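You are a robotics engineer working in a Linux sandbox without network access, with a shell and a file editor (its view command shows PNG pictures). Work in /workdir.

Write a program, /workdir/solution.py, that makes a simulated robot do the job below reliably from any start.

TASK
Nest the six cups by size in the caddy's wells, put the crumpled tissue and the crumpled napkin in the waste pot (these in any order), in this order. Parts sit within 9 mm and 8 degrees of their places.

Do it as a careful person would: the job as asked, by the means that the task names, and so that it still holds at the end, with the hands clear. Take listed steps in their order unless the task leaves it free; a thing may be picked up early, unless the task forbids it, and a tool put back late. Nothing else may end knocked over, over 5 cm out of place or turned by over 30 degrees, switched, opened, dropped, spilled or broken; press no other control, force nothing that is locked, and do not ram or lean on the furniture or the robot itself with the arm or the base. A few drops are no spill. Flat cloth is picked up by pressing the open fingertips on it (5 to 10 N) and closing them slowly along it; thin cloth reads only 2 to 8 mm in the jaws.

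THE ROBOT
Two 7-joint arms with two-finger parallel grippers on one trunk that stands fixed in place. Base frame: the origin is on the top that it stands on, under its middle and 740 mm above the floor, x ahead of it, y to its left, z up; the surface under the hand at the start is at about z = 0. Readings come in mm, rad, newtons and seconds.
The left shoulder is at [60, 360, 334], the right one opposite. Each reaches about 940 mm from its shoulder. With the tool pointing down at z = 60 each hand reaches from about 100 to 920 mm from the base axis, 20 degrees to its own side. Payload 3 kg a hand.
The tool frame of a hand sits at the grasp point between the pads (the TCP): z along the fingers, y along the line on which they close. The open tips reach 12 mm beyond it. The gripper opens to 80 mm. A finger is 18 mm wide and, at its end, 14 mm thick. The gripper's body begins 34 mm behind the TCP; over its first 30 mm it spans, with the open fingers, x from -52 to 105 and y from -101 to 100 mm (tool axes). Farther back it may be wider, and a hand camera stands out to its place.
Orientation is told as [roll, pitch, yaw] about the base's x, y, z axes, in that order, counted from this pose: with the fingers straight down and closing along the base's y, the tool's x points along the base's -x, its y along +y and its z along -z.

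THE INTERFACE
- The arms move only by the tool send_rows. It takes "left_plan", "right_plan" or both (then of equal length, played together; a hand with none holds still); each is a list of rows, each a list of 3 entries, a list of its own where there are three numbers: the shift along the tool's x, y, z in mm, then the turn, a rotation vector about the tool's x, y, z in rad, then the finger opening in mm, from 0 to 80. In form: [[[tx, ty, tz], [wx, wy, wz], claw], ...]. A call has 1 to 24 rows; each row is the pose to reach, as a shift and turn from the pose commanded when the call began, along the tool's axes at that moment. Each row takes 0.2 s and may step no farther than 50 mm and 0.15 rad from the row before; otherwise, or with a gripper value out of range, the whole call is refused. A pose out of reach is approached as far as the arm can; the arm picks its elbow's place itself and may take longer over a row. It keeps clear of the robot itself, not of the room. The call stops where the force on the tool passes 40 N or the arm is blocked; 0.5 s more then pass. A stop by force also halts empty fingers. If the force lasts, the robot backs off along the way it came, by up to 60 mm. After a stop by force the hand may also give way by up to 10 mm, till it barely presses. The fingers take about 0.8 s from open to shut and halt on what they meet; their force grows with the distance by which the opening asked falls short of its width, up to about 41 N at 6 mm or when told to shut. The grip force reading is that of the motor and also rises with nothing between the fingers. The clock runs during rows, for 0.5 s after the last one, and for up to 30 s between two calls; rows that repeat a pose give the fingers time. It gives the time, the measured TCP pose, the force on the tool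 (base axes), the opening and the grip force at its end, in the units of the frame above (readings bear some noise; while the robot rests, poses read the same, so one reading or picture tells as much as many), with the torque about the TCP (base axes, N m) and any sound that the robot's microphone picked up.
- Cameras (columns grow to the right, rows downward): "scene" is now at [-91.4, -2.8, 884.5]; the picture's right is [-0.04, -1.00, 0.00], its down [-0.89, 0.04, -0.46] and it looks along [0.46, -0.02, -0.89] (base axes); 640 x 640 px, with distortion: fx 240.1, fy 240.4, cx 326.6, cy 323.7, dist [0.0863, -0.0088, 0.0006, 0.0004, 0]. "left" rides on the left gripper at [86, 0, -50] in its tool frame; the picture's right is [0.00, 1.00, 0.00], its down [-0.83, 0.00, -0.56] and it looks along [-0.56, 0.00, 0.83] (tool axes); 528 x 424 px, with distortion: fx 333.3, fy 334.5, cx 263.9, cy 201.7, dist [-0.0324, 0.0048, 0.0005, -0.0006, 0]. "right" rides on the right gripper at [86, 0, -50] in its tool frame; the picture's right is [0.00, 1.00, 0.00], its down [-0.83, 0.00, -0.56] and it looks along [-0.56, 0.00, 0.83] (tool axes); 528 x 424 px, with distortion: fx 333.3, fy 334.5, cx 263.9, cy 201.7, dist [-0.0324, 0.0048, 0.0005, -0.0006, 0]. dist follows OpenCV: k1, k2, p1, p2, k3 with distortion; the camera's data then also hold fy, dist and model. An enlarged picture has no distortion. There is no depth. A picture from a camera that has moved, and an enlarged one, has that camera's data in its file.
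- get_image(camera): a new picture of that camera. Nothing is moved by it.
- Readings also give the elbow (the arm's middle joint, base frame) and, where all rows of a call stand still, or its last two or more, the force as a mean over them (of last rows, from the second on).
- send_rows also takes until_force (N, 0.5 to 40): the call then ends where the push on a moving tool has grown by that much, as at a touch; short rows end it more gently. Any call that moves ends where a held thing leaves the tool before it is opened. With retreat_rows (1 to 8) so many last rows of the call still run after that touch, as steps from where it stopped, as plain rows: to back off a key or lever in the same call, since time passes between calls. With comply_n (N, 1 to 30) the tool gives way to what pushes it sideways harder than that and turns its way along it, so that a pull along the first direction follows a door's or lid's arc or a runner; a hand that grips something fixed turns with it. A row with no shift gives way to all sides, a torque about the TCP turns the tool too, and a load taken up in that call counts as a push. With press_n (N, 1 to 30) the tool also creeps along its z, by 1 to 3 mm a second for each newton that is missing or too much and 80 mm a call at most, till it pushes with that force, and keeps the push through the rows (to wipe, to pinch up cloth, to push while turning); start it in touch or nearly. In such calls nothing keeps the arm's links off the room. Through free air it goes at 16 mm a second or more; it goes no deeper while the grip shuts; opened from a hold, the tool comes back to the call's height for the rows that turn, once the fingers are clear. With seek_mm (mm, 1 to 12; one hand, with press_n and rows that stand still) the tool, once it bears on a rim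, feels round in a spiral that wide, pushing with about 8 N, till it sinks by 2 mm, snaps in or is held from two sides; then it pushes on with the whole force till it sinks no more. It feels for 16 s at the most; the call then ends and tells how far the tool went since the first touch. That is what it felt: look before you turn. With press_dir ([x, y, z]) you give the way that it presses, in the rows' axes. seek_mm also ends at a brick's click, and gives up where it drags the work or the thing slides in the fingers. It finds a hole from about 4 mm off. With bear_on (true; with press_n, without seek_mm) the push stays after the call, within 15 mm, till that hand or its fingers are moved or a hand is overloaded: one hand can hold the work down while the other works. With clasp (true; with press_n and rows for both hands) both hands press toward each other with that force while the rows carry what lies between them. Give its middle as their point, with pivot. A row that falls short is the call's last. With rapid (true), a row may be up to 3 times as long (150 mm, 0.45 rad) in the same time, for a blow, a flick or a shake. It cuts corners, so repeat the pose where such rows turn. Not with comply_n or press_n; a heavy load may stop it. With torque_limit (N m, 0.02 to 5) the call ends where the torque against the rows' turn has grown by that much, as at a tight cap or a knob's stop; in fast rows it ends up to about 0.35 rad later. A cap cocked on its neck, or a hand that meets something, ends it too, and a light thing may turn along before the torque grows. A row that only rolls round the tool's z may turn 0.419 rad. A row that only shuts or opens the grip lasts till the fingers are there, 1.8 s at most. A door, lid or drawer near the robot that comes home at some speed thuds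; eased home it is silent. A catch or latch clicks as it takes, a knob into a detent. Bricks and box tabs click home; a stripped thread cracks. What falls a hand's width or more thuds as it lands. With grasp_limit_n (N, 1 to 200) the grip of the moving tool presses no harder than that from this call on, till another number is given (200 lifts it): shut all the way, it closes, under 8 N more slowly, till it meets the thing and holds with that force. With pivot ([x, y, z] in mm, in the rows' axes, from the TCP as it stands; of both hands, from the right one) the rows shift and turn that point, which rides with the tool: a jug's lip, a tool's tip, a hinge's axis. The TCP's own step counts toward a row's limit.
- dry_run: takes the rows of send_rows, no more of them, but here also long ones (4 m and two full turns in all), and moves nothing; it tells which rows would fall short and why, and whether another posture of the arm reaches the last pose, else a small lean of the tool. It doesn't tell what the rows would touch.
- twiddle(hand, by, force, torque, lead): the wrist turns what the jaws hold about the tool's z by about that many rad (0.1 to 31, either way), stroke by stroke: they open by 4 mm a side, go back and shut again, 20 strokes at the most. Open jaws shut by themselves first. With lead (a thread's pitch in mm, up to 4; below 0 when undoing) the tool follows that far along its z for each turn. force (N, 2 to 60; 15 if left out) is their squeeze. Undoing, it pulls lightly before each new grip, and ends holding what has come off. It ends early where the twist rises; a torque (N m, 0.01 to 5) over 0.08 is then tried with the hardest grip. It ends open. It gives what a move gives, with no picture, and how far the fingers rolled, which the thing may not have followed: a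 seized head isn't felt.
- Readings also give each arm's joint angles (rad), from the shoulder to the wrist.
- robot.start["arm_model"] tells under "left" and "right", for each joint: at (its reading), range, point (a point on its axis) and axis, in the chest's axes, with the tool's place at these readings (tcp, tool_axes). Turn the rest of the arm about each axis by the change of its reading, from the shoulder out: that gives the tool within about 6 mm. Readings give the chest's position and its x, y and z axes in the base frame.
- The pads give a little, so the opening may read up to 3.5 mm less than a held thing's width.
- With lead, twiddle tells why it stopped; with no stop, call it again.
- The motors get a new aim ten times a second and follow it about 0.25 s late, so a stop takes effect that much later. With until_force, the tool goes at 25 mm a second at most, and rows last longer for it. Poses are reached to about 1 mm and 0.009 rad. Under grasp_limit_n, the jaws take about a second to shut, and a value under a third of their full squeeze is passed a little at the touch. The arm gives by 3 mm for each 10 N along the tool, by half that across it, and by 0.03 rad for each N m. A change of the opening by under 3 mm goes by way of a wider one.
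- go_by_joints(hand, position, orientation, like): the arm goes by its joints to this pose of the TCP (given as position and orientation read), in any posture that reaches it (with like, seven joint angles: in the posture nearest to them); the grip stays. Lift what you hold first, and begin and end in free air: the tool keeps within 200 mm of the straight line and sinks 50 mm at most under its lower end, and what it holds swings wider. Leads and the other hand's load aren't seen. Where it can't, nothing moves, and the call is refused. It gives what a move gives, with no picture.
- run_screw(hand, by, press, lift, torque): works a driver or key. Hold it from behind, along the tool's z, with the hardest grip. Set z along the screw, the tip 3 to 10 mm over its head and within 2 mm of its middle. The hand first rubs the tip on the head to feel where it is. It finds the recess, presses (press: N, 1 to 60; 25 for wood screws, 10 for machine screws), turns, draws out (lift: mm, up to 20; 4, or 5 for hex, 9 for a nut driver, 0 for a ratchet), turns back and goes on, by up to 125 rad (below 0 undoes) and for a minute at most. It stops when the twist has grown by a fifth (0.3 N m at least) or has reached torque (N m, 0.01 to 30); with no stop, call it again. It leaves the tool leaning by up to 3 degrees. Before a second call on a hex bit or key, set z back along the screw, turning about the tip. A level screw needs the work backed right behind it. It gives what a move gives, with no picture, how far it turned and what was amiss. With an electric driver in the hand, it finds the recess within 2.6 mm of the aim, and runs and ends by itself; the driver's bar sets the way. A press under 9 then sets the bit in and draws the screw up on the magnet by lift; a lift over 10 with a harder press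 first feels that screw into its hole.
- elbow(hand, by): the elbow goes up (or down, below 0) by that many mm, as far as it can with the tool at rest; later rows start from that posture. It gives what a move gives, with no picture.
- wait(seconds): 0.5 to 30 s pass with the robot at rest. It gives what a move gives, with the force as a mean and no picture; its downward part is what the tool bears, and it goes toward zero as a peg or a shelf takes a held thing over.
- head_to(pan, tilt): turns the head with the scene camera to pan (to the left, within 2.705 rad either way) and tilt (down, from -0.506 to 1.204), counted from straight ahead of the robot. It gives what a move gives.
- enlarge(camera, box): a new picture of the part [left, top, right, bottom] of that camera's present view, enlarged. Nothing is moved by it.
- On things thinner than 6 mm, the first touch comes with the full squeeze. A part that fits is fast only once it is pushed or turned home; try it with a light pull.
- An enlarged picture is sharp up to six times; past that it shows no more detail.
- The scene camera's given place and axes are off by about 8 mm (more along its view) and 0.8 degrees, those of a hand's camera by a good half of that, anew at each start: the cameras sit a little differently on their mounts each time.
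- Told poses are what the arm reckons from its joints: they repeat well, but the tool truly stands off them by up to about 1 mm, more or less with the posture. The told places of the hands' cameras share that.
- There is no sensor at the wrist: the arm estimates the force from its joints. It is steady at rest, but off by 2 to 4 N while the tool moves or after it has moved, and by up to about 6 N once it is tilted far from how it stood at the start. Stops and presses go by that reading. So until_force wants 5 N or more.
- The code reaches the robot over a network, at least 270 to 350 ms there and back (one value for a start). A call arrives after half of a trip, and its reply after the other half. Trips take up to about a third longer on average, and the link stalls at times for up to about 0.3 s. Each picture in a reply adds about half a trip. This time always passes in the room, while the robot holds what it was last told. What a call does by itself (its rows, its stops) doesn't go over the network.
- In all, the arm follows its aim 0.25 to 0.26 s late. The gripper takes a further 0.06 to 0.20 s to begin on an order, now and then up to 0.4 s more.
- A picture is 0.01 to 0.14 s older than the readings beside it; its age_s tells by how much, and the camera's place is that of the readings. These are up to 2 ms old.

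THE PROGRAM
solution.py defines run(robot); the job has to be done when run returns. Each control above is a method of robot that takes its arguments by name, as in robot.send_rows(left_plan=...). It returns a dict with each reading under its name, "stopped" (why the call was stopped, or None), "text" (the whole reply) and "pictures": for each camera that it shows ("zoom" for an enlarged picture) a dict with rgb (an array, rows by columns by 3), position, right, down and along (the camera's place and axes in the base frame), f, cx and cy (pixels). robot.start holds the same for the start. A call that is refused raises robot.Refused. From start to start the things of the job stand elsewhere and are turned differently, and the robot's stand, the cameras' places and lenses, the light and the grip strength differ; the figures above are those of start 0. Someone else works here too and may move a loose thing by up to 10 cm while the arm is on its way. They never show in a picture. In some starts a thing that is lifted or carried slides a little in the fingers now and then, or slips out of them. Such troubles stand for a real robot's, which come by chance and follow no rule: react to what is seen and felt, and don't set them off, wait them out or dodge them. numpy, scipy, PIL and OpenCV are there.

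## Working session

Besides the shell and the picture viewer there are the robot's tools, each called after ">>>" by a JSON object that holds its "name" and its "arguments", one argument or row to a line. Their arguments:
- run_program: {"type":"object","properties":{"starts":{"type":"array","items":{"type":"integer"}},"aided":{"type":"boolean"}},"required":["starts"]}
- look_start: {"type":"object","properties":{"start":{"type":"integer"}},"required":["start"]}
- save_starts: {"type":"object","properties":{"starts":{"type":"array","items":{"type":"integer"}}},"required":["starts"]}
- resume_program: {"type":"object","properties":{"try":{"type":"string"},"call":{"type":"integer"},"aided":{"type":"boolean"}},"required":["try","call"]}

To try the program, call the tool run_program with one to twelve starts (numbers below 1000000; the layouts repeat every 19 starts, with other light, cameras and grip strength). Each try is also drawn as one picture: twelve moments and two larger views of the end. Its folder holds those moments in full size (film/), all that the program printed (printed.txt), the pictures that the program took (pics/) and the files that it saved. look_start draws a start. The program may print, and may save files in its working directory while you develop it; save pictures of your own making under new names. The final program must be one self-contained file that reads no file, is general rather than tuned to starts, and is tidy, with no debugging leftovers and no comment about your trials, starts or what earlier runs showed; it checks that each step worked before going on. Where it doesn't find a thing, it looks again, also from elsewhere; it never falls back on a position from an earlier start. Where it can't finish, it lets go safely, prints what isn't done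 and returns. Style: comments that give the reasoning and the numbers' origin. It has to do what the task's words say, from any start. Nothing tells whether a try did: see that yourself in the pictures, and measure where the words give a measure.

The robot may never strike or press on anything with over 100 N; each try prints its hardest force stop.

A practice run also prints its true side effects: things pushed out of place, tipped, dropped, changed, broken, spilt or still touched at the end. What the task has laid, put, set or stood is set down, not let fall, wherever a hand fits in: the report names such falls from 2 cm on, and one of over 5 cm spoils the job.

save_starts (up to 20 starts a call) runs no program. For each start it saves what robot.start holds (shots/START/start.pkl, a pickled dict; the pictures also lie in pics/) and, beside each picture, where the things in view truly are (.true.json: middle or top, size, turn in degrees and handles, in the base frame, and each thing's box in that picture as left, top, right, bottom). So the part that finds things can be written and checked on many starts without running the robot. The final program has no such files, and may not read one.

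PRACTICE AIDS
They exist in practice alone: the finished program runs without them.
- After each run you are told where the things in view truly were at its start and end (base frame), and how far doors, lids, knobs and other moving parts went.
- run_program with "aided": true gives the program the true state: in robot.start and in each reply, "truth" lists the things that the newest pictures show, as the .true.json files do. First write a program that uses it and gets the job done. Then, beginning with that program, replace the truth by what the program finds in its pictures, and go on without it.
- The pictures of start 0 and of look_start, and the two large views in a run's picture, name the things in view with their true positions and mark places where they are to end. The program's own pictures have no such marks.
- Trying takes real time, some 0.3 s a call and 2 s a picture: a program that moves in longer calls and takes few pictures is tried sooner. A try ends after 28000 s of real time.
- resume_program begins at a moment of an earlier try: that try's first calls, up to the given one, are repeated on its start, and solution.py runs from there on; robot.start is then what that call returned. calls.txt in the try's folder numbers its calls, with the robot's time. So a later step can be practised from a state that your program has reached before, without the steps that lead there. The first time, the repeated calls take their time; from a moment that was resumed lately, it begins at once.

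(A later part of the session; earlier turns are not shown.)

```bash
cd /workdir; ls; ls runs | tail -30; cat src/f_job.py
```

```text
build.py
dev.py
ds.py
e1.py
e2.py
e3.py
e4.py
e5.py
e6.py
e7.py
e8.py
e9.py
e_p10.py
e_p11.py
e_p12.py
e_p13.py
e_p14.py
ed.py
exp_base.py
final_v1.py
geo.py
lg.sh
lint.py
log.txt
m.png
m2.png
mont.py
obs.pkl
off.py
p1.py
p2.py
p3.py
p4.py
p5.py
p6.py
p7.py
p8.py
p9.py
pics
runs
shots
show.py
solution.py
src
src_029
src_p10
src_p15
src_p6
src_p8
src_p9
start0
t1.py
t10.py
t11.py
t12.py
t13.py
t14.py
t15.py
t16.py
t17.py
t18.py
t19.py
t2.py
t20.py
t21.py
t22.py
t23.py
t24.py
t25.py
t26.py
t27.py
t28.py
t29.py
t3.py
t30.py
t31.pkl
t31.py
t32.py
t33.py
t34.py
t35.py
t35_new.txt
t36.py
t37.pkl
t37.py
t38.py
t39.py
t4.py
t40.py
t41.py
t42.py
t43.py
t44.pkl
t44.py
t45.py
t46.py
t47.pkl
t47.py
t48.py
t49.py
t5.py
t50.py
t51.py
t52.py
t6.py
t7.py
t8.py
t9.py
vis.py
x1.py
x10.py
x11.py
x12.py
x13.py
x14.py
x15.py
x15b.py
x16.py
x17.py
x2.py
x3.py
x4.py
x5.py
x6.py
x7.py
x7b.py
x8.py
x8b.py
x9.py
x_plan.py
xb.sh
070_start20008
070_start20009
070_start20010
070_start20011
070_start20012
070_start20013
070_start20014
070_start20015
070_start20016
070_start20021
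070_start20022
071_start30001
071_start30002
071_start30003
071_start30004
071_start30005
071_start30006
071_start30007
071_start30008
071_start30009
071_start30010
071_start30011
071_start30012
072_start30013
072_start30014
072_start30015
072_start30016
072_start30017
072_start30018
072_start30019

# ---------------------------------------------------------------------------------------------
# The job
# ---------------------------------------------------------------------------------------------

YAWS = np.arange(24) * np.pi / 12
# Leaning the camera's side down by more than 0.2 would show it a held cup's rim edge on.
CUP_LEANS = np.array([pitched(angle) for angle in (0.0, 0.15, 0.3, -0.18)])
STEEP_LEANS = np.array([pitched(angle) for angle in (0.43, 0.55, 0.65)])   # too poor a hold and view for nesting
WAD_LEANS = np.array([pitched(angle) for angle in (0.0, 0.15, 0.3, 0.45, 0.6, 0.75, -0.15, -0.3, -0.45)])
POT_LEANS = np.array([[roll, pitch, 0] for roll in (0.0, 0.12, -0.12) for pitch in (0.0, 0.1, 0.2, 0.3, 0.4)])
SPREAD = 3.5   # the gap asked beyond the touch: presses with about 20 N and leaves the cup round
WAD_GRIP_N = 15.0   # holds a wad without flattening it
SEATING_N = 30.0   # the most that press_n allows; it brings a large cup that binds about 1 mm deeper
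DRY_RUNS = 24   # for one plan
ROUNDS, PATIENCE = 40, 7   # rounds in all, and failed ones in a row, before giving up


@dataclass
class Plan:
    cost: float
    arm: Arm
    thing: Thing
    pick: Pose
    place: Pose
    travel: float   # the TCP's height on the way
    spot: np.ndarray   # where on the table the thing is to go; None for the caddy


@dataclass
class Hold:
    """How a cup hangs on the fingers."""
    size: CupSize
    hang: float   # from the TCP down to its foot
    rim: float   # from its foot up to where the camera sees its rim, up to 4 mm off; None if unseen


class Job:
    def __init__(self, robot):
        self.robot = robot
        self.arms = [Arm(robot, name) for name in SIDE]
        self.room = Room(self.arms)
        self.mounts = {camera: np.zeros(6) for camera in ("scene", *SIDE)}
        self.mishaps = []   # each arm and pose at which a move has failed since the last good round
        self.doubt = False   # whether the stacks have to be counted afresh

    # ----- Looking -----

    def head_view(self):
        """The table in two enlargements; the plain picture has only 4 mm a pixel there."""
        whole = View("scene", self.robot.start["pictures"]["scene"])
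        corners = whole.project(np.array(list(product(*zip(*TABLE), (0, 100)))))
        (left, top), (right, bottom) = corners.min(0), corners.max(0)
        side = (right - left) / 2 + 4   # two squares that overlap a little
        y = int((top + bottom - side) / 2)
        tiles = [self.robot.enlarge(camera="scene", box=[x, y, x + int(side), y + int(side)])
                 for x in (int(left), int(right - side))]
        return View("scene", joined(*(tile["pictures"]["zoom"] for tile in tiles))).mounted(self.mounts["scene"])

    def picture(self, arm):
        picture = self.robot.get_image(camera=arm.name)["pictures"][arm.name]
        return View(arm.name, picture).mounted(self.mounts[arm.name])

    def hand_view(self, arm):
        return arm.hide_fingers(self.picture(arm))

    def look_from(self, arm, target, yaw, slant, height):
        """A picture of target from about that direction; None if the arm can't get there."""
        for other in self.arms:
            if other is not arm:
                other.park()
        arm.rise(self.room.tallest() + 50)
        height = max(height, self.room.tallest() + 55)
        for turn in (0.0, 0.45, -0.45, 0.9, -0.9):
            pose = arm.viewpoint(target, yaw + turn, slant, height)
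            if arm.strain(pose) < 4 and self.room.clearance(arm, pose) > 30 and arm.first_miss(pose) is None:
                arm.opening = 80.0
                arm.go(pose)
                return self.hand_view(arm)

    def search_views(self, arm, height):
        """Pictures from above of this arm's half of the table, first of what its shoulder hides."""
        for x, y, turn in ((250, 380, -1.6), (520, 300, -0.6), (220, 130, 0.0), (560, 30, 0.0), (300, 450, 1.2)):
            target = np.array([x, arm.side * y], float)
            view = self.look_from(arm, target, arm.bearing(target) + arm.side * turn, 0.25, height)
            if view:
                yield view

    def find_caddy(self):
        """Park the arms and find the caddy; returns the picture that shows it."""
        for _ in range(2):
            for arm in self.arms:
                arm.park()
            view = self.head_view()
            caddy = find_caddy(view)
            if caddy:
                self.room.caddy = caddy
                return view
        raise Setback("the caddy is not to be seen")

    def well_rings(self, view, caddy):
        rings = [trace_ring(view, caddy.place(size.well_u), size.well_radius, size.well_height, 6.0, 0.5)
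                 for size in (SMALL, LARGE)]
        return [ring for ring in rings if ring]

    def calibrate(self):
        """Correct the three cameras' mounts: a foot has only 5 mm of play in its well. Each hand looks
        at the wells from three sides, heights and slants, and at the cups on its half of the table."""
        room = self.room
        view = self.find_caddy()
        rings = self.well_rings(view, room.caddy) + room.take_stock(view, *TABLE)
        for arm in self.arms:
            for turn, slant, height in ((-1.7, 0.15, 230.0), (-0.5, 0.5, 225.0), (0.9, 0.25, 300.0)):
                at = room.caddy.at
                view = self.look_from(arm, at, arm.bearing(at) + arm.side * turn, slant, height)
                caddy = view and find_caddy(view, room.caddy)
                if caddy:
                    room.caddy = caddy
                    rings += self.well_rings(view, caddy) + room.take_stock(view, *TABLE)
            for view in islice(self.search_views(arm, 360.0), 2):
                rings += room.take_stock(view, *TABLE)
        self.mounts, misfit = fit_mounts(rings)
        LOG('calibrated %d rings misfit %.2f %s' % (len(rings), misfit, [(c, sum(r.view.camera == c for r in rings)) for c in self.mounts]))  #DEV
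        _pk.dump(self.mounts, open('mounts.pkl', 'wb'))  #DEV
        if misfit > 1.5 or any(sum(ring.view.camera == camera for ring in rings) < 4 for camera in self.mounts):
            raise Setback("the cameras don't agree yet")
        # The table is laid with a hand's room behind the farthest cup; the hand may use that room.
        self.survey({SMALL, LARGE})
        room.wall = max([room.wall] + [cup.at[0] + 115 for cup in room.things(SMALL) + room.things(LARGE)])

    def recount(self):
        """Count both stacks afresh from above: a cup that is missed may have dropped into its place."""
        room = self.room
        for size in (SMALL, LARGE):
            well = room.caddy.place(size.well_u)
            for arm in sorted(self.arms, key=lambda arm: abs(apart(well, arm.shoulder) - 450)):
                view = self.look_from(arm, well, arm.bearing(well), 0.15, room.mouth(size)[1] + 100)
                count = count_stack(view, size, well) if view else 0
                LOG('recount %s %d' % (size.name, count))  #DEV
                if count or (view and not room.done[size]):
                    room.done[size] = count
                    break
            else:
                raise Setback(f"the stack of {size.name}s is not to be seen")
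        self.doubt = False

    def survey(self, kinds):
        """Bring the places up to date. What the head camera misses of these kinds, the hands search for."""
        room = self.room
        room.take_stock(self.find_caddy(), *TABLE)
        if self.doubt:
            self.recount()
            room.take_stock(self.find_caddy(), *TABLE)
        views = chain.from_iterable(self.search_views(arm, height) for height in (360.0, 260.0) for arm in self.arms)
        while any(room.missing(kind) for kind in kinds):
            view = next(views, None)
            if view is None:
                self.doubt = True
                break
            LOG('searching')  #DEV
            room.take_stock(view, *TABLE)
        for arm in self.arms:
            arm.park()
        CHECK_ROOM(self.room)  #DEV

    # ----- Planning -----

    def travel_height(self, kind):
        """High enough for what hangs under the hand to pass 22 mm over everything."""
        return max(250.0, self.room.tallest() + kind.height + 22)

    def rated(self, arm, at, yaws, leans, travel, **how):
        """The usable poses at a place, each with its cost."""
        poses = [Pose(at, arm.wound(at, yaw), lean) for yaw in yaws for lean in leans]
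        costs = [self.room.cost(arm, pose, travel, **how) for pose in poses]
        return {pose: cost for pose, cost in zip(poses, costs) if cost < np.inf}

    def picks(self, arm, thing, leans, travel):
        """The usable poses for taking hold of a thing. For a cup, one lean is given at a time."""
        kind = thing.kind
        if kind is not WAD:
            return self.rated(arm, lifted(thing.at, kind.grip_height(leans[0])), YAWS, leans, travel, skip=thing)
        picks, shape = {}, np.vstack([HAND, OPEN_FINGERS])
        for lean in leans:
            # The deeper the grip, the farther a wad can slide in it. So the fingertips, which reach
            # 12 beyond the TCP and are 18 wide, come down to 2.5 over the table.
            at = lifted(thing.at, 2.5 + 12 * np.cos(lean[1]) + 9 * np.sin(abs(lean[1])))
            picks |= self.rated(arm, at, YAWS, [lean], travel, skip=thing, shape=shape)
        # The narrower the grip, the deeper the fingers can go into the pot. They will lean by 0.2 or 0.3 there.
        return {pose: cost + (thing.width(pose.yaw + np.pi / 2) - 35) / 4 + 4 * max(0, 0.15 - pose.lean[1])
                for pose, cost in picks.items()}

    def pot_places(self, arm, travel):
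        """The jaws only fit along the pot's long side, and the stacks beside it want the hand leaned away.
        The first wad goes to the far wall, the second as near to the other one as the hand gets.
        With the camera over the stacks, the hand leans as for a pick, and the pot is in full view.
        The other way round it would tip the wad, which then rolls to the middle, under the next one."""
        u, lowest = ((15.0, 48.0), (-12.0, 57.0))[self.room.done[WAD]]
        at, yaw, places = self.room.caddy.place(POT_U + u), self.room.caddy.yaw, {}
        for z, turn in product((lowest, lowest + 5, 70.0), (0, 1)):
            rated = self.rated(arm, lifted(at, z), [yaw + turn * np.pi], (-1) ** turn * POT_LEANS, travel)
            places |= {pose: cost + (z - lowest) / 2.5 + 15 * abs(pose.lean[0]) + 5 * turn
                       for pose, cost in rated.items()}
        return places

    def places(self, arm, thing, leans, travel, spot=None):
        """The usable poses for setting a thing down on a spot of the table, else in the caddy."""
        room, kind = self.room, thing.kind
        if spot is not None:
            return self.picks(arm, replace(thing, at=spot), leans, travel)
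        if kind is WAD:
            return self.pot_places(arm, travel)
        at = lifted(room.caddy.place(kind.well_u), room.seat(kind) + kind.grip_height(leans[0]))
        return self.rated(arm, at, YAWS, leans, travel, skip=thing)

    def plan(self, things, arms, spot=None):
        """The easiest way to move one of these things that an arm can really follow, or None.
        A cup has to keep its lean from pick to place."""
        options = []
        for arm, thing in product(arms, things):
            travel = self.travel_height(thing.kind)
            cup_leans = CUP_LEANS if spot is None else np.vstack([CUP_LEANS, STEEP_LEANS])
            for leans in [WAD_LEANS] if thing.kind is WAD else cup_leans[:, None]:
                picks = self.picks(arm, thing, leans, travel)
                options.append((arm, thing, travel, picks, picks and self.places(arm, thing, leans, travel, spot)))
        return self.choose(options, spot)

    def first_miss(self, plan):
        """Park the other arm, and dry-run a plan: the pick or place that the arm can't follow, else None."""
        arm, (idle,) = plan.arm, set(self.arms) - {plan.arm}
        nearest = min(plan.pick.at, plan.place.at, key=lambda at: apart(at, idle.shoulder))
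        idle.park(idle.bearing(nearest) if apart(nearest, idle.shoulder) < 300 else None)
        # The other arm halts a real move some 10 mm sooner than a dry run, so poses are tried nearer to it.
        # A plan from the parked pose needs 5 mm more, to leave room for mending it on the way.
        margin = 15.0 if arm.facing is None else 20.0
        pick, place = (pose.moved(pose.at - lifted(margin * unit(idle.bearing(pose.at)), 0.0))
                       if apart(pose.at, idle.shoulder) < 400 else pose for pose in (plan.pick, plan.place))
        over_pick, over_place = pick.at_height(plan.travel), place.at_height(plan.travel)
        miss = arm.first_miss(over_pick, pick, over_pick, over_place, place)
        return None if miss is None else plan.pick if miss < 3 else plan.place

    def choose(self, options, spot):
        """Try the best pairs of pick and place in dry runs. A pose that is refused or has failed also counts
        against that arm's other poses there, most against the like ones, so that unlike ways get their turn."""
        def shun(arm, bad):
            for poses in (poses for option in options if option[0] is arm for poses in option[3:]):
                poses.pop(bad, None)
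                for pose in poses:
                    unlike = np.append((pose.lean - bad.lean) / 0.1, pose.yaw - bad.yaw)
                    poses[pose] += (0.8 + 3 * np.exp(-unlike @ unlike)) * (apart(pose.at, bad.at) < SAME)
< truncated lines 413-471 >
...again

    def approach(self, plan):
        """Come over a thing with open fingers, and look at it and its neighbours. Returns the mended plan."""
        arm, kind = plan.arm, plan.thing.kind
        arm.opening = kind.free
        over = plan.pick.at_height(plan.travel)
        arm.go(over)
        if over.lean[1] < 0:   # what is straight under the hand would then be out of the picture
            back = (plan.travel - kind.height) * np.tan(over.lean[1]) * unit(over.yaw)
            arm.attempt(over.moved(over.at + lifted(back, 0.0)))
        thing = self.confirm(arm, plan.thing, neighbours=True)
        clear = self.room.clearance(arm, plan.pick, thing) >= 6
        if kind is WAD or not clear:   # only now is a wad's width well seen
            plan = self.plan([thing], [arm], plan.spot) or (plan if clear else None)
            if plan is None:
                raise Setback(f"there is no room round the {kind.name}")
        arm.go(plan.pick.moved(lifted(thing.at, plan.travel)))
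        return self.take_aim(replace(plan, thing=thing))

    def take_aim(self, plan):
        """Look at the thing with the fingertips 14 mm over a wad or 28 over a cup.
        Returns the plan, with the thing's place as seen from there."""
        arm, kind = plan.arm, plan.thing.kind
        arm.go(plan.pick.moved(lifted(plan.thing.at, kind.height + (26 if kind is WAD else 40))), step=25.0)
        thing = self.confirm(arm, plan.thing)
        pick = plan.pick.moved(lifted(thing.at, plan.pick.at[2]))
        if self.room.clearance(arm, pick, thing) < 0:
            raise Setback(f"there is no room round the {kind.name}")
        return replace(plan, thing=thing, pick=pick)

    def see_hold(self, arm, hold):
        """See how far the cup has slid down the fingers.
        Returns the hold, and the picture with cup and fingers left out."""
        size, tcp, view = hold.size, arm.measured().at, self.picture(arm)
        rim = tcp + ((hold.rim or size.height) - hold.hang) * UP
        seen = hold.rim and find_held_rim(view, size, rim)
        LOG('hold slid %s gap %.1f' % (seen and round(rim[2] - seen, 1), arm.gap), 2)  #DEV
        if seen and abs(rim[2] - seen) > 2:   # less is the measurement's own scatter
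            hold, rim = replace(hold, hang=hold.hang + rim[2] - seen), lifted(rim[:2], seen)
        CHECK_HOLD(size, tcp + (size.height - hold.hang) * UP, tcp - hold.hang * UP)  #DEV
        view.hide(cone(tcp - hold.hang * UP, size.foot + 1.5, rim, size.radius + 3))
        return hold, arm.hide_fingers(view)

    def pick_cup(self, plan):
        arm, size = plan.arm, plan.thing.kind
        if arm.lower(plan.pick) > 3:
            raise Setback(f"the fingers don't get down into the {size.name}")
        arm.fingers(size.touch + SPREAD)
        if not arm.holding:
            raise Setback(f"the fingers are not in the {size.name}")
        # The spread fingers have centred the cup on themselves; it still stands on the table.
        # At a steep lean the camera is right over the rim's near side, and can't tell its height.
        pose, steep = arm.measured(), plan.pick.lean[1] >= STEEP_LEANS[0, 1]
        rim = None if steep else find_held_rim(self.picture(arm), size, lifted(pose.at[:2], size.height))
        LOG('spread gap %.1f bias %s' % (arm.gap, rim and rim - size.height), 2)  #DEV
        hold = Hold(size, pose.at[2], rim if rim and abs(rim - size.height) < 7 else None)
        # The next look is taken just off the table, where a poor hold would do no harm.
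        arm.carry(pose.at_height(pose.at[2] + 15), step=10.0)
        hold, _ = self.see_hold(arm, hold)
        if hold.hang > pose.at[2] + 5:
            arm.lower(plan.pick)
            raise Setback(f"the {size.name} slides off the fingers")
        return hold

    def pick_wad(self, plan):
        """Closing jaws may turn a wad to its flat sides and roll it to the pads' edge, where the least
        slide would lose it. It is then taken anew where it has settled. Returns the mended plan."""
        arm = plan.arm
        for _ in range(3):
            if arm.lower(plan.pick) > 4:
                raise Setback("the fingers don't get down beside the wad")
            before = self.picture(arm)
            arm.fingers(0.0, grasp_limit_n=WAD_GRIP_N)
            alike = likeness(before, self.picture(arm), lifted(plan.thing.at, WAD.height / 2))
            LOG('wad gap %.1f alike %.2f %s' % (arm.gap, alike, CHECK_GRIP(arm)), 2)  #DEV
            # A wad that has kept its place scores about 0.9, a rolled one 0.2. Through its middle it reads 31 or more.
            if alike > 0.55 and arm.gap > 28 and not arm.slipped:
                return plan
            arm.fingers(WAD.free)
            plan = self.take_aim(plan)
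        raise Setback("the wad is not well in the jaws")

    # ----- Setting down -----

    def see_mouth(self, view, size, near):
        """The middle of the ring that the cup is to enter. None if the caddy has been moved."""
        radius, top = self.room.mouth(size)
        ring = trace_ring(view, near, radius, top, 6.0)
        LOG('mouth %s' % (ring and (ring.at.round(1), (ring.at - near).round(1), round(ring.radius - radius, 2), round(ring.share, 2)),), 2)  #DEV
        if ring and abs(ring.radius - radius) < 1.5:
            return ring.at

    def refind_caddy(self, plan):
        """With a thing in hand: find the caddy again, and a pose for setting the thing down in it."""
        room = self.room
        plan.arm.rise(plan.travel)
        room.caddy = find_caddy(self.hand_view(plan.arm), room.caddy) or room.caddy
        return self.onward(plan, None)

    def nest(self, plan, hold):
        """Carry a held cup to just over its well or stack, and seat it there."""
        arm, size, room = plan.arm, hold.size, self.room
        for _ in range(3):
            arm.carry(plan.place.at_height(plan.travel))
            hold, view = self.see_hold(arm, hold)
            mouth = self.see_mouth(view, size, room.caddy.place(size.well_u))
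            if mouth is not None:
                arm.carry(plan.place.moved(lifted(mouth, room.mouth(size)[1] + 12 + hold.hang)), step=25.0)
                # From here the cup hides half of the mouth, so this look only tells that it is still there.
                hold, view = self.see_hold(arm, hold)
                again = self.see_mouth(view, size, mouth)
                if again is not None and apart(again, mouth) < 4:
                    return self.seat(arm, size, plan.place.moved(lifted(mouth, room.seat(size) + hold.hang)))
            plan = self.refind_caddy(plan)
        raise Setback(f"the place for the {size.name} is not to be seen")

    def seat(self, arm, size, home):
        """Lower the cup home by touch, let go, and check that the stack has grown by one nested cup."""
        room = self.room
        # Aiming 1 mm under the seat keeps the push small, though a stop comes 0.25 s late.
        under = home.at_height(home.at[2] - 1)
        short = arm.lower(under)
        if short > 11:   # too early for binding; a brush on the way in ends the move too
            LOG('early stop %.1f' % short)  #DEV
            short = arm.lower(under)
        LOG('seated short %.1f force %s' % (short, arm.reading('force')), 2)  #DEV
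        if short > 17:   # on a well's edge it would be 22 or more, on a rim 57
            raise Setback(f"the {size.name} doesn't go into its place")
        # The walls bind before a cup is home: by up to 3 mm a small one, which does no harm, and 5 a large one.
        if size is LARGE and short > 5:
            arm.press(SEATING_N)
            LOG('pressed z %.1f to %.1f force %s' % (arm.measured().at[2], arm.measured().at[2] - home.at[2] + 1, arm.reading('force')), 2)  #DEV
        arm.fingers(size.free)
        arm.go(arm.aim.at_height(room.seat(size) + size.height + 90), step=25.0)
        if count_stack(self.picture(arm), size, home.at[:2]) != room.done[size] + 1:
            raise Setback(f"the {size.name} isn't seen in its stack")
        room.done[size] += 1

    def bin(self, plan):
        """Carry a held wad to just over the pot, and put it in."""
        arm = plan.arm
        for _ in range(3):
            arm.carry(plan.place.at_height(plan.travel))
            plan = self.refind_caddy(plan)
            arm.carry(plan.place.at_height(plan.travel))
            before = self.picture(arm)
            arm.attempt(plan.place.at_height(POT_TOP + 40), step=25.0, until_force=TOUCH)
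            # A wad that slips out from here on may well land in the pot; the check at the end will tell.
            if arm.slipped or pot_in_place(self.hand_view(arm), self.room.caddy):
                return self.leave_in_pot(plan, before)
        raise Setback("the waste pot is not to be seen")

    def leave_in_pot(self, plan, before):
        """Lower the wad as far as the fingers fit, let go, and check that it has stayed in the pot."""
        arm, room = plan.arm, self.room
        # A finger is 14.5 thick up to 6 behind the TCP and then gains 0.66 a mm. Opened by 4, both
        # have to fit the pot's 90 with 4 to spare, or they would wedge and lift the caddy.
        slim, spare = POT_TOP - 6, (86 - 4 - arm.gap) / 2 - 14.5
        home = plan.place.at_height(max(plan.place.at[2], slim - max(spare, 0) / 0.66))
        # The wad passes the pot's edge 5 nearer to the middle. With the TCP under that edge, it is surely inside.
        entry = home.at[:2] + (room.caddy.place(POT_U) - home.at[:2]) / 3
        short = arm.lower(home.moved(lifted(entry, max(home.at[2], slim))))
        if short > 3 and arm.aim.at[2] > POT_TOP and not arm.slipped:
            raise Setback("the wad has caught on the pot's edge")
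        arm.attempt(home, step=20.0, until_force=TOUCH)
        LOG('pot gap %.1f z %.1f short %.1f off %s' % (arm.gap, arm.aim.at[2], short, (arm.measured().at - home.at).round(1)))  #DEV
        kept = arm.holding
        arm.fingers(arm.gap + 4)
        arm.rise(slim + 3)
        arm.fingers(52.0)   # with only their slim ends in the pot, the fingers can clear the wad's creases
        arm.attempt(plan.place.at_height(plan.travel), step=20.0)
        change = pot_change(before, self.picture(arm), room.caddy)
        arm.fingers(0.0, grasp_limit_n=WAD_GRIP_N)
        # A wad covers 1000 mm², but the napkin is as brown as the pot's floor, and a wall may hide half of it.
        # So one that was kept until it was inside needs less proof than one that slipped out above.
        if arm.holding or change < (150 if kept else 400):
            raise Setback("the wad hasn't stayed in the pot")
        room.done[WAD] += 1

    def set_down(self, plan):
        """Set a held thing down on the table."""
        arm, place = plan.arm, plan.place
        arm.carry(place.at_height(plan.travel))
        arm.carry(place.at_height(place.at[2] + 25), step=25.0)
        if arm.lower(place.at_height(place.at[2] - 1)) > 13:   # a thing can't have slid by more
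            raise Setback(f"something is under the {plan.thing.kind.name}")
        arm.fingers(plan.thing.kind.free)
        self.room.loose.append(replace(plan.thing, at=plan.spot))

    def put_back(self, plan):
        """After a setback, get rid of what is still in the hand: on a free spot, where the next try is easier,
        else where it was, and at worst on whatever is straight below."""
        arm = plan.arm
        for spot in [*self.room.free_spots(plan.thing)[:6:2], plan.thing.at]:
            with suppress(Setback):
                if arm.holding:
                    self.set_down(self.onward(plan, spot))
            if arm.opening == plan.thing.kind.free:
                return
        if arm.holding:
            arm.lower(arm.aim.at_height(plan.pick.at[2]))
            arm.fingers(plan.thing.kind.free)

    def move(self, plan):
        """Pick a thing up and take it where the plan says. Whatever happens, the hand ends empty."""
        arm, kind, taken = plan.arm, plan.thing.kind, False
        try:
            plan = self.approach(plan)
            plan, hold = (self.pick_wad(plan), None) if kind is WAD else (plan, self.pick_cup(plan))
            self.room.loose.remove(plan.thing)
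            taken = True
            arm.carry(arm.aim.at_height(plan.travel), step=30.0)
            if plan.spot is not None:
                self.set_down(plan)
            elif kind is WAD:
                self.bin(plan)
            else:
                self.nest(plan, hold)
        except Setback:
            LOG('move setback: %s' % (__import__('sys').exc_info()[1],))  #DEV
            self.mishaps.append((arm, arm.goal))
            if taken:
                self.doubt = kind is not WAD
                self.put_back(plan)
            else:
                arm.fingers(kind.free)
            raise

    # ----- The whole -----

    def one_round(self, kind, failures):
        if failures == 3:   # what keeps failing may be no wad at all, so they have to be found anew
            self.room.loose = [thing for thing in self.room.loose if thing.kind is not WAD]
        # Cups that aren't accounted for could be hit; wads are too low for that.
        self.survey({SMALL, LARGE, kind})
        if kind not in self.unfinished()[:1]:   # a recount has changed what comes next
            return
        things = self.room.things(kind)
        if not things:
            raise Setback(f"no further {kind.name} is to be seen")
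        # What has gone wrong twice in a row may well go better from another place.
        plan = (failures in (2, 4) and self.make_way(things)) or self.plan(things, self.arms) or self.make_way(things)
        if plan is None:
            raise Setback(f"no arm has a clear way to a {kind.name}")
        self.move(plan)

    def unfinished(self):
        return [kind for kind in ORDER if self.room.done[kind] < kind.count]

    def work(self):
        calibrated, checked, failures = False, False, 0
        for _ in range(ROUNDS):
            try:
                if not calibrated:
                    self.calibrate()
                    calibrated = True
                if self.unfinished():
                    self.one_round(self.unfinished()[0], failures)
                else:
                    self.find_caddy()
                    self.recount()
                    checked = not self.unfinished()
                failures, self.mishaps = 0, []
            except Setback as why:
                print(f"Setback: {why}.")
                failures += 1
            if checked or failures == PATIENCE:
                break
        for arm in self.arms:
            with suppress(Setback):
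                arm.park()
        for kind in self.unfinished():
            print(f"Not done: only {self.room.done[kind]} of the {kind.count} {kind.name}s are in the caddy.")
        print("The job is done." if checked else "The job could not be finished and checked.")


def run(robot):
    robot = SPY(robot)  #DEV
    Job(robot).work()
```

```bash
cd /workdir; cat runs/072_start30013/printed.txt; ls runs/072_start30013; wc -l runs/072_start30013/calls.txt; grep -n "" runs/072_start30013/calls.txt | sed -n 1,3p; sed -n '/def choose/,/def approach/p' src/f_job.py
```

```text
Setback: the right arm stopped short (stopped in row 10 (right hand): the held thing left the tool; the commanded pose is now the measured one).
Setback: the paper wad is no longer where it was.
Setback: no further paper wad is to be seen.
Setback: no further paper wad is to be seen.
Setback: no further paper wad is to be seen.
Setback: no further paper wad is to be seen.
Setback: no further paper wad is to be seen.
Not done: only 1 of the 2 paper wads are in the caddy.
The job could not be finished and checked.
calls.txt
film
film.png
pics
printed.txt
solution.py
757 runs/072_start30013/calls.txt
1:1 3.3 s send_rows
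2:2 4.9 s go_by_joints
3:3 8.5 s send_rows
    def choose(self, options, spot):
        """Try the best pairs of pick and place in dry runs. A pose that is refused or has failed also counts
        against that arm's other poses there, most against the like ones, so that unlike ways get their turn."""
        def shun(arm, bad):
            for poses in (poses for option in options if option[0] is arm for poses in option[3:]):
                poses.pop(bad, None)
                for pose in poses:
                    unlike = np.append((pose.lean - bad.lean) / 0.1, pose.yaw - bad.yaw)
                    poses[pose] += (0.8 + 3 * np.exp(-unlike @ unlike)) * (apart(pose.at, bad.at) < SAME)

        for mishap in self.mishaps:
            shun(*mishap)
        for _ in range(DRY_RUNS):
            plans = [Plan(picks[pick] + places[place] + 0.1 * abs(pick.yaw - place.yaw)
                          + apart(pick.at, arm.shoulder) / 1000, arm, thing, pick, place, travel, spot)
                     for arm, thing, travel, picks, places in options
                     for pick, place in product(sorted(picks, key=picks.get)[:8], sorted(places, key=places.get)[:8])]
            if not plans:
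                return None
            plan = min(plans, key=lambda plan: plan.cost)
            refused = self.first_miss(plan)
            if refused is None:
                LOG('plan %s %s at %s cost %.1f pick yaw %.2f lean %.2f room %.0f place yaw %.2f lean %s z %.0f room %.0f refusals %d spot %s' % (plan.arm.name, plan.thing.kind.name, plan.thing.at.round(), plan.cost, plan.pick.yaw, plan.pick.lean[1], self.room.clearance(plan.arm, plan.pick, plan.thing), plan.place.yaw, plan.place.lean[:2].round(2), plan.place.at[2], self.room.clearance(plan.arm, plan.place, plan.thing), _, spot))  #DEV
                return plan
            shun(plan.arm, refused)

    def onward(self, plan, spot):
        """With the thing in hand: rise, and mend the plan to end on a spot of the table, else in the caddy."""
        arm = plan.arm
        arm.rise(plan.travel)
        leans = WAD_LEANS if plan.thing.kind is WAD else [plan.pick.lean]
        places = self.places(arm, plan.thing, leans, plan.travel, spot)
        onward = self.choose([(arm, plan.thing, plan.travel, {arm.aim: 0.0}, places)], spot)
        if onward is None:
            raise Setback(f"the {arm.name} arm has no clear way to set the {plan.thing.kind.name} down")
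        return replace(plan, place=onward.place, spot=spot)

    def make_way(self, things):
        """A plan that makes one of these things easier to take to the caddy, or None: set aside a large
        cup that crowds it or its well, or else set the thing itself down where both arms reach it."""
        for thing in things:
            ends = [thing.at, self.room.caddy.place(SMALL.well_u)]
            crowding = [cup for cup in self.room.things(LARGE)
                        if thing.kind is SMALL and min(apart(cup.at, end) for end in ends) < 160]
            for mover in crowding + [thing] * (apart(thing.at, MIDDLE) > 130):
                for spot in self.room.free_spots(mover)[:6:2]:
                    plan = self.plan([mover], self.arms, spot)
                    if plan:
                        return plan

    # ----- Taking hold -----

    def confirm(self, arm, thing, neighbours=False):
        """Look for a thing where it was. Someone may have moved it, or a neighbour, meanwhile."""
        view, room = self.hand_view(arm), self.room
        room.loose.remove(thing)
        again = find_again(view, thing)
        if neighbours:
            room.take_stock(view, thing.at - 160, thing.at + 160)
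        for new in room.things(thing.kind):
            if apart(new.at, thing.at) < SAME:
                CHECK_THING(new)  #DEV
                return new
        if again is None:
            raise Setback(f"the {thing.kind.name} is no longer where it was")
        room.loose.append(again)
        CHECK_THING(again)  #DEV
        return again

    def approach(self, plan):
```

```bash
cd /workdir; cat src/d_arm.py
```

```text
# ---------------------------------------------------------------------------------------------
# Moving the arms
# ---------------------------------------------------------------------------------------------

DOWN = np.diag([-1.0, 1.0, -1.0])   # tool axes at orientation [0, 0, 0]
SIDE = {"left": 1.0, "right": -1.0}
CAMERA_PLACE = np.array([86.0, 0.0, -50.0])   # in the tool frame
CAMERA_SLANT = 0.595   # the hand camera's axis off the tool's z, toward the fingers
WRIST_BACK, WRIST_OFFSET = 207.0, 88.0   # from the arm model: TCP to wrist axis, and its side step
TOUCH = 7.0   # N; the force reading is off by up to 4 N while the tool moves


@dataclass(eq=False)
class Pose:
    """A TCP pose: fingers down, leaned, then turned by yaw (not wrapped, which keeps the wrist's
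    winding). The lean turns with the hand, so a held cup stays upright while only yaw changes."""
    at: np.ndarray
    yaw: float
    lean: np.ndarray

    @cached_property
    def axes(self):
        return turn_z(self.yaw) @ Rotation.from_rotvec(self.lean).as_matrix() @ DOWN

    def moved(self, at):
        return Pose(np.array(at, float), self.yaw, self.lean)

    def at_height(self, z):
        return self.moved(lifted(self.at[:2], z))

    def toward(self, other, share):
        return Pose(self.at + share * (other.at - self.at), self.yaw + share * (other.yaw - self.yaw),
                    self.lean + share * (other.lean - self.lean))

    def to_base(self, points):
        return self.at + points @ self.axes.T

    def to_tool(self, points):
        return (points - self.at) @ self.axes


def pitched(angle):
    """The lean that keeps the jaws' line level; above 0 it raises the camera's side of the hand."""
    return np.array([0.0, angle, 0.0])


class Arm:
    def __init__(self, robot, name):
        self.robot, self.name, self.side = robot, name, SIDE[name]
        self.chest = np.array(robot.start["chest position"])
        self.model = robot.start["arm_model"][name]
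        self.shoulder = self.chest + self.model["point"][0]
        self.reply = robot.start
        self.opening = 80.0
        self.aim = self.goal = self.measured(0.0)   # where it is told to be, and where it was last sent
        self.facing = None   # set while it is parked

    def reading(self, what):
        return np.array(self.reply[f"{self.name}_{what}"])

    @property
    def gap(self):
        return float(self.reading("finger_gap"))

    @property
    def holding(self):
        """Whether something keeps the fingers from the gap that they were told."""
        return abs(self.gap - self.opening) > 1

    @property
    def slipped(self):
        """Whether the last call ended because the held thing got away."""
        return "left the tool" in (self.reply["stopped"] or "")

    def measured(self, near_yaw=None):
        near_yaw = self.aim.yaw if near_yaw is None else near_yaw
        turn = Rotation.from_euler("xyz", self.reading("orientation"))
        _, _, z, w = turn.as_quat()
        yaw = near_yaw + wrap(2 * np.arctan2(z, w) - near_yaw)
        return Pose(self.reading("position"), yaw, Rotation.from_matrix(turn_z(-yaw) @ turn.as_matrix()).as_rotvec())

    def forward(self, joints):
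        """The TCP and the tool's axes at these joint angles."""
        turn, shift = np.eye(3), self.chest
        for angle, at, point, axis in zip(joints, self.model["at"], self.model["point"], self.model["axis"]):
            place = turn @ point + shift
            turn = turn @ Rotation.from_rotvec((angle - at) * np.array(axis)).as_matrix()
            shift = place - turn @ point
        return turn @ self.model["tcp"] + shift, turn @ np.array(self.model["tool_axes"]).T

    def bearing(self, at):
        return float(np.arctan2(at[1] - self.shoulder[1], at[0] - self.shoulder[0]))

    def wound(self, at, yaw):
        """The same yaw, wound into the last joint's range, whose middle is 45 degrees inward."""
        middle = self.bearing(at) - self.side * np.pi / 4
        return middle + wrap(yaw - middle)

    def wrist(self, pose):
        """Where the wrist's joint is when it lies toward the shoulder, as it does in easy postures."""
        axis = pose.axes[:, 2]
        back = pose.at - WRIST_BACK * axis
        inward = np.cross(axis, np.cross(self.shoulder - back, axis))
        return back + WRIST_OFFSET * inward / np.linalg.norm(inward)

    def housing(self, pose):
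        """The middles of balls that hold the wrist's housing, which stands out 130 on the arm's inner
        side. The arm may swing it round the tool's axis, and by far the most when it is folded tight."""
        axis, wrist = pose.axes[:, 2], self.wrist(pose)
        back = pose.at - WRIST_BACK * axis
        inner = np.cross(wrist - back, axis) * self.side * 80 / WRIST_OFFSET
        swing = np.interp(np.linalg.norm(wrist - self.shoulder), (280, 400), (1.1, 0.6))
        turns = Rotation.from_rotvec(np.linspace(-swing, swing, 7)[:, None] * axis)
        return back + np.vstack([turns.apply(wrist - back), turns.apply(wrist - back + inner)])

    def strain(self, pose):
        """A rough cost of a pose for this arm, infinite where it is plainly out of reach.
        It only ranks candidates; dry_run has the last word."""
        wrist = self.wrist(pose)
        span = np.linalg.norm(wrist - self.shoulder)
        twist = abs(pose.yaw - self.bearing(pose.at) + self.side * np.pi / 4)
        # The elbow's range lets shoulder and wrist be 213 to 719 apart, and the arm gains some 25 more
        # at the near end by swinging the wrist aside. The last joint turns 2.86 either way.
        if not 175 < span < 712 or twist > 2.75:
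            return np.inf
        # Unless the hand leans outward, that swing may bring the wrist's housing up against the arm's own foot.
        jams = span < 213 and self.side * (self.bearing(wrist) - self.bearing(pose.at)) < 0.02
        return (max(0, 290 - span) / 25 + max(0, 195 - span) / 3 + 2 * jams
                + max(0, span - 640) / 25 + max(0, twist - 1.6) ** 2)

    def rows(self, poses):
        rows, turn = [], np.zeros(3)
        for pose in poses:
            short = Rotation.from_matrix(self.aim.axes.T @ pose.axes).as_rotvec()
            # Past half a turn, the same pose has to be told the long way round to follow on smoothly.
            long = short * (1 - 2 * np.pi / max(np.linalg.norm(short), 1e-9))
            turn = min(short, long, key=lambda way: np.linalg.norm(way - turn))
            rows.append([self.aim.to_tool(pose.at).tolist(), turn.tolist(), self.opening])
        return rows

    def between(self, start, goal, share):
        """A pose on the straight way, pushed outward where that would cut in toward the shoulder."""
        pose = start.toward(goal, share)
        least = min(330.0, apart(start.at, self.shoulder), apart(goal.at, self.shoulder))
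        pose.at[:2] += (pose.at - self.shoulder)[:2] * max(0.0, least / apart(pose.at, self.shoulder) - 1)
        return pose

    def first_miss(self, *goals):
        """The index of the first of these poses that the arm can't follow from where it is, else None."""
        poses, owners, last = [], [], self.aim
        for index, goal in enumerate(goals):
            count = 1 + int(max(apart(goal.at, last.at) / 200, abs(goal.yaw - last.yaw) / 1.4))
            poses += [self.between(last, goal, (i + 1) / count) for i in range(count)]
            owners += [index] * count
            last = goal
        try:
            text = self.robot.dry_run(**{f"{self.name}_plan": self.rows(poses)})["text"]
        except self.robot.Refused as why:
            LOG('dry refused %s' % why)  #DEV
            return len(goals) - 1
        if "fall short" in text: LOG('dry %s of %d: %s' % (self.name, len(poses), text[:230]), 2)  #DEV
        short = re.search(r"fall short\D*(\d+)", text)
        return owners[int(short[1]) - 1] if short else None

    def send(self, poses, **options):
        """Play one call's rows. True if the tool got to the last of them."""
        self.facing = None
        try:
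            self.reply = self.robot.send_rows(**{f"{self.name}_plan": self.rows(poses)}, **options)
        except self.robot.Refused as refusal:
            raise Setback(f"a move of the {self.name} arm was refused ({refusal})")
        goal, now = poses[-1], self.measured(poses[-1].yaw)
        arrived = (not self.reply["stopped"] and np.linalg.norm(now.at - goal.at) < 6
                   and abs(now.yaw - goal.yaw) + np.linalg.norm(now.lean - goal.lean) < 0.06)
        CHECK_SWING(self, now)  #DEV
        if not arrived: LOG('short %s goal %s now %s: %s' % (self.name, goal.at.round(1), now.at.round(1), self.reply["stopped"]))  #DEV
        # Rows count from the commanded pose, which is not reported. After a stop it is the measured
        # one; otherwise half of the difference is taken over, so that no offset can build up.
        self.aim = goal.toward(now, 0.5) if arrived else self.measured((self.aim.yaw + goal.yaw) / 2)
        return arrived

    def glide(self, start, goal, step, **options):
        """Play the rows from one pose to another, easing in and out. True if the tool got there."""
        turn = abs(goal.yaw - start.yaw) + np.linalg.norm(goal.lean - start.lean)
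        way = np.array([self.between(start, goal, share).at for share in np.linspace(0, 1, 21)])
        length = 20 * np.linalg.norm(np.diff(way, axis=0), axis=1).max()
        count = int(max(length, turn / 0.003) / step) + 1   # a row may go 50 mm and 0.15 rad
        calls = math.ceil(count / 22)   # a call takes 24 rows, two of them for easing
        paces = [0.4] + [1.0] * math.ceil(count / calls) + [0.4] if count > 1 else [1.0]
        shares = np.cumsum(paces * calls).reshape(calls, -1) / (calls * sum(paces))
        return all(self.send([self.between(start, goal, share) for share in part], **options) for part in shares)

    def attempt(self, goal, step=45.0, **options):
        """Move to a pose; True if it got there without a stop. Close by the robot's own parts, the arm
        may stall on a way that it can follow, so it goes on from there for as long as that gains ground."""
        self.goal = goal
        for _ in range(3):
            start = self.aim
            if self.glide(start, goal, step, **options):
                return True
            if self.reply["stopped"] or np.linalg.norm(self.aim.at - start.at) < 10:
                break
        return False

    def go(self, goal, step=45.0, **options):
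        if not self.attempt(goal, step, **options):
            raise Setback(f"the {self.name} arm stopped short ({self.reply['stopped'] or 'out of reach'})")

    def rise(self, z):
        if self.aim.at[2] < z - 1:
            self.attempt(self.aim.at_height(z), step=30.0)

    def carry(self, goal, step=35.0):
        self.go(goal, step)
        if not self.holding:
            raise Setback(f"the {self.name} hand has lost what it held")

    def lower(self, goal):
        """Move over a pose, then down to it, stopping at a touch. Returns how far it stopped short."""
        self.go(goal.at_height(self.aim.at[2]), step=25.0)
        self.attempt(goal, step=20.0, until_force=TOUCH)
        return self.measured().at[2] - goal.at[2]

    def press(self, force):
        """Push straight down for 2 s from where the tool touches. Then take the load off, or the arm,
        which gives by 0.3 mm a newton, would spring down once the fingers let go."""
        self.send([self.aim] * 10, press_n=force, press_dir=self.aim.to_tool(self.aim.at - UP).tolist())
        rest = self.measured()
        LOG('under load z %.1f force %s' % (rest.at[2], self.reading("force")))  #DEV
        self.aim = rest.at_height(rest.at[2] - 0.3 * self.reading("force")[2])
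        self.attempt(rest)

    def fingers(self, opening, **options):
        self.opening = float(np.clip(opening, 0, 80))
        aim = self.aim
        if self.send([aim], **options):
            self.aim = aim

    def park(self, facing=None):
        """Stand the upper arm upright, with the hand high and swung outward: clear of the head
        camera's view and of the other arm. Joints 1 and 3 then share an axis, so the shoulder's
        wide housing can be turned to show its slim side toward the heading `facing`."""
        outward = self.side * 0.55
        facing = outward if facing is None else float(np.clip(facing, -1.5, 1.5))
        if self.facing is not None and abs(facing - self.facing) < 0.15:
            return
        # The last joint differs with the facing, as a move to the very same pose is skipped.
        joints = [-self.side * facing, 0.0, -self.side * (outward - facing), 1.55, 0.0, 1.59, 0.5 * facing]
        at, axes = self.forward(joints)
        if self.facing is None:
            # Most of the way goes in a straight line: by joints the hand would swing out as far as the wall.
            self.rise(250.0)   # the large stack is 196 high
            self.attempt(Pose(at - 60 * UP, outward, pitched(0.0)))
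        with suppress(self.robot.Refused):
            self.reply = self.robot.go_by_joints(
                hand=self.name, position=at.tolist(), like=joints,
                orientation=Rotation.from_matrix(axes @ DOWN).as_euler("xyz").tolist())
            self.aim = self.measured(outward)
        if apart(self.aim.at, at) > 20: LOG('park failed %s' % self.name)  #DEV
        self.facing = facing if apart(self.aim.at, at) < 20 else None

    def viewpoint(self, target, yaw, slant, height):
        """The pose at that height from which the hand camera sees target, slant off the vertical."""
        pose = Pose(np.zeros(3), self.wound(target, yaw), pitched(CAMERA_SLANT - slant))
        camera = pose.to_base(CAMERA_PLACE)
        reach = (height + camera[2]) * np.tan(slant - 0.06)   # a little farther from the fingers
        return pose.moved(lifted(target - camera[:2] - reach * unit(yaw), height))

    def hide_fingers(self, view):
        """Leave them out of a picture, with a margin: 21 wide, 15 thick at the tip and 27 at the hand's body."""
        for side in (-1, 1):
            view.hide(self.measured().to_base(np.array([[x, side * (self.gap / 2 + y), z] for x in (-13, 13)
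                                                        for y, z in ((-2, 15), (17, 15), (-2, -34), (32, -34))])))
        return view
```

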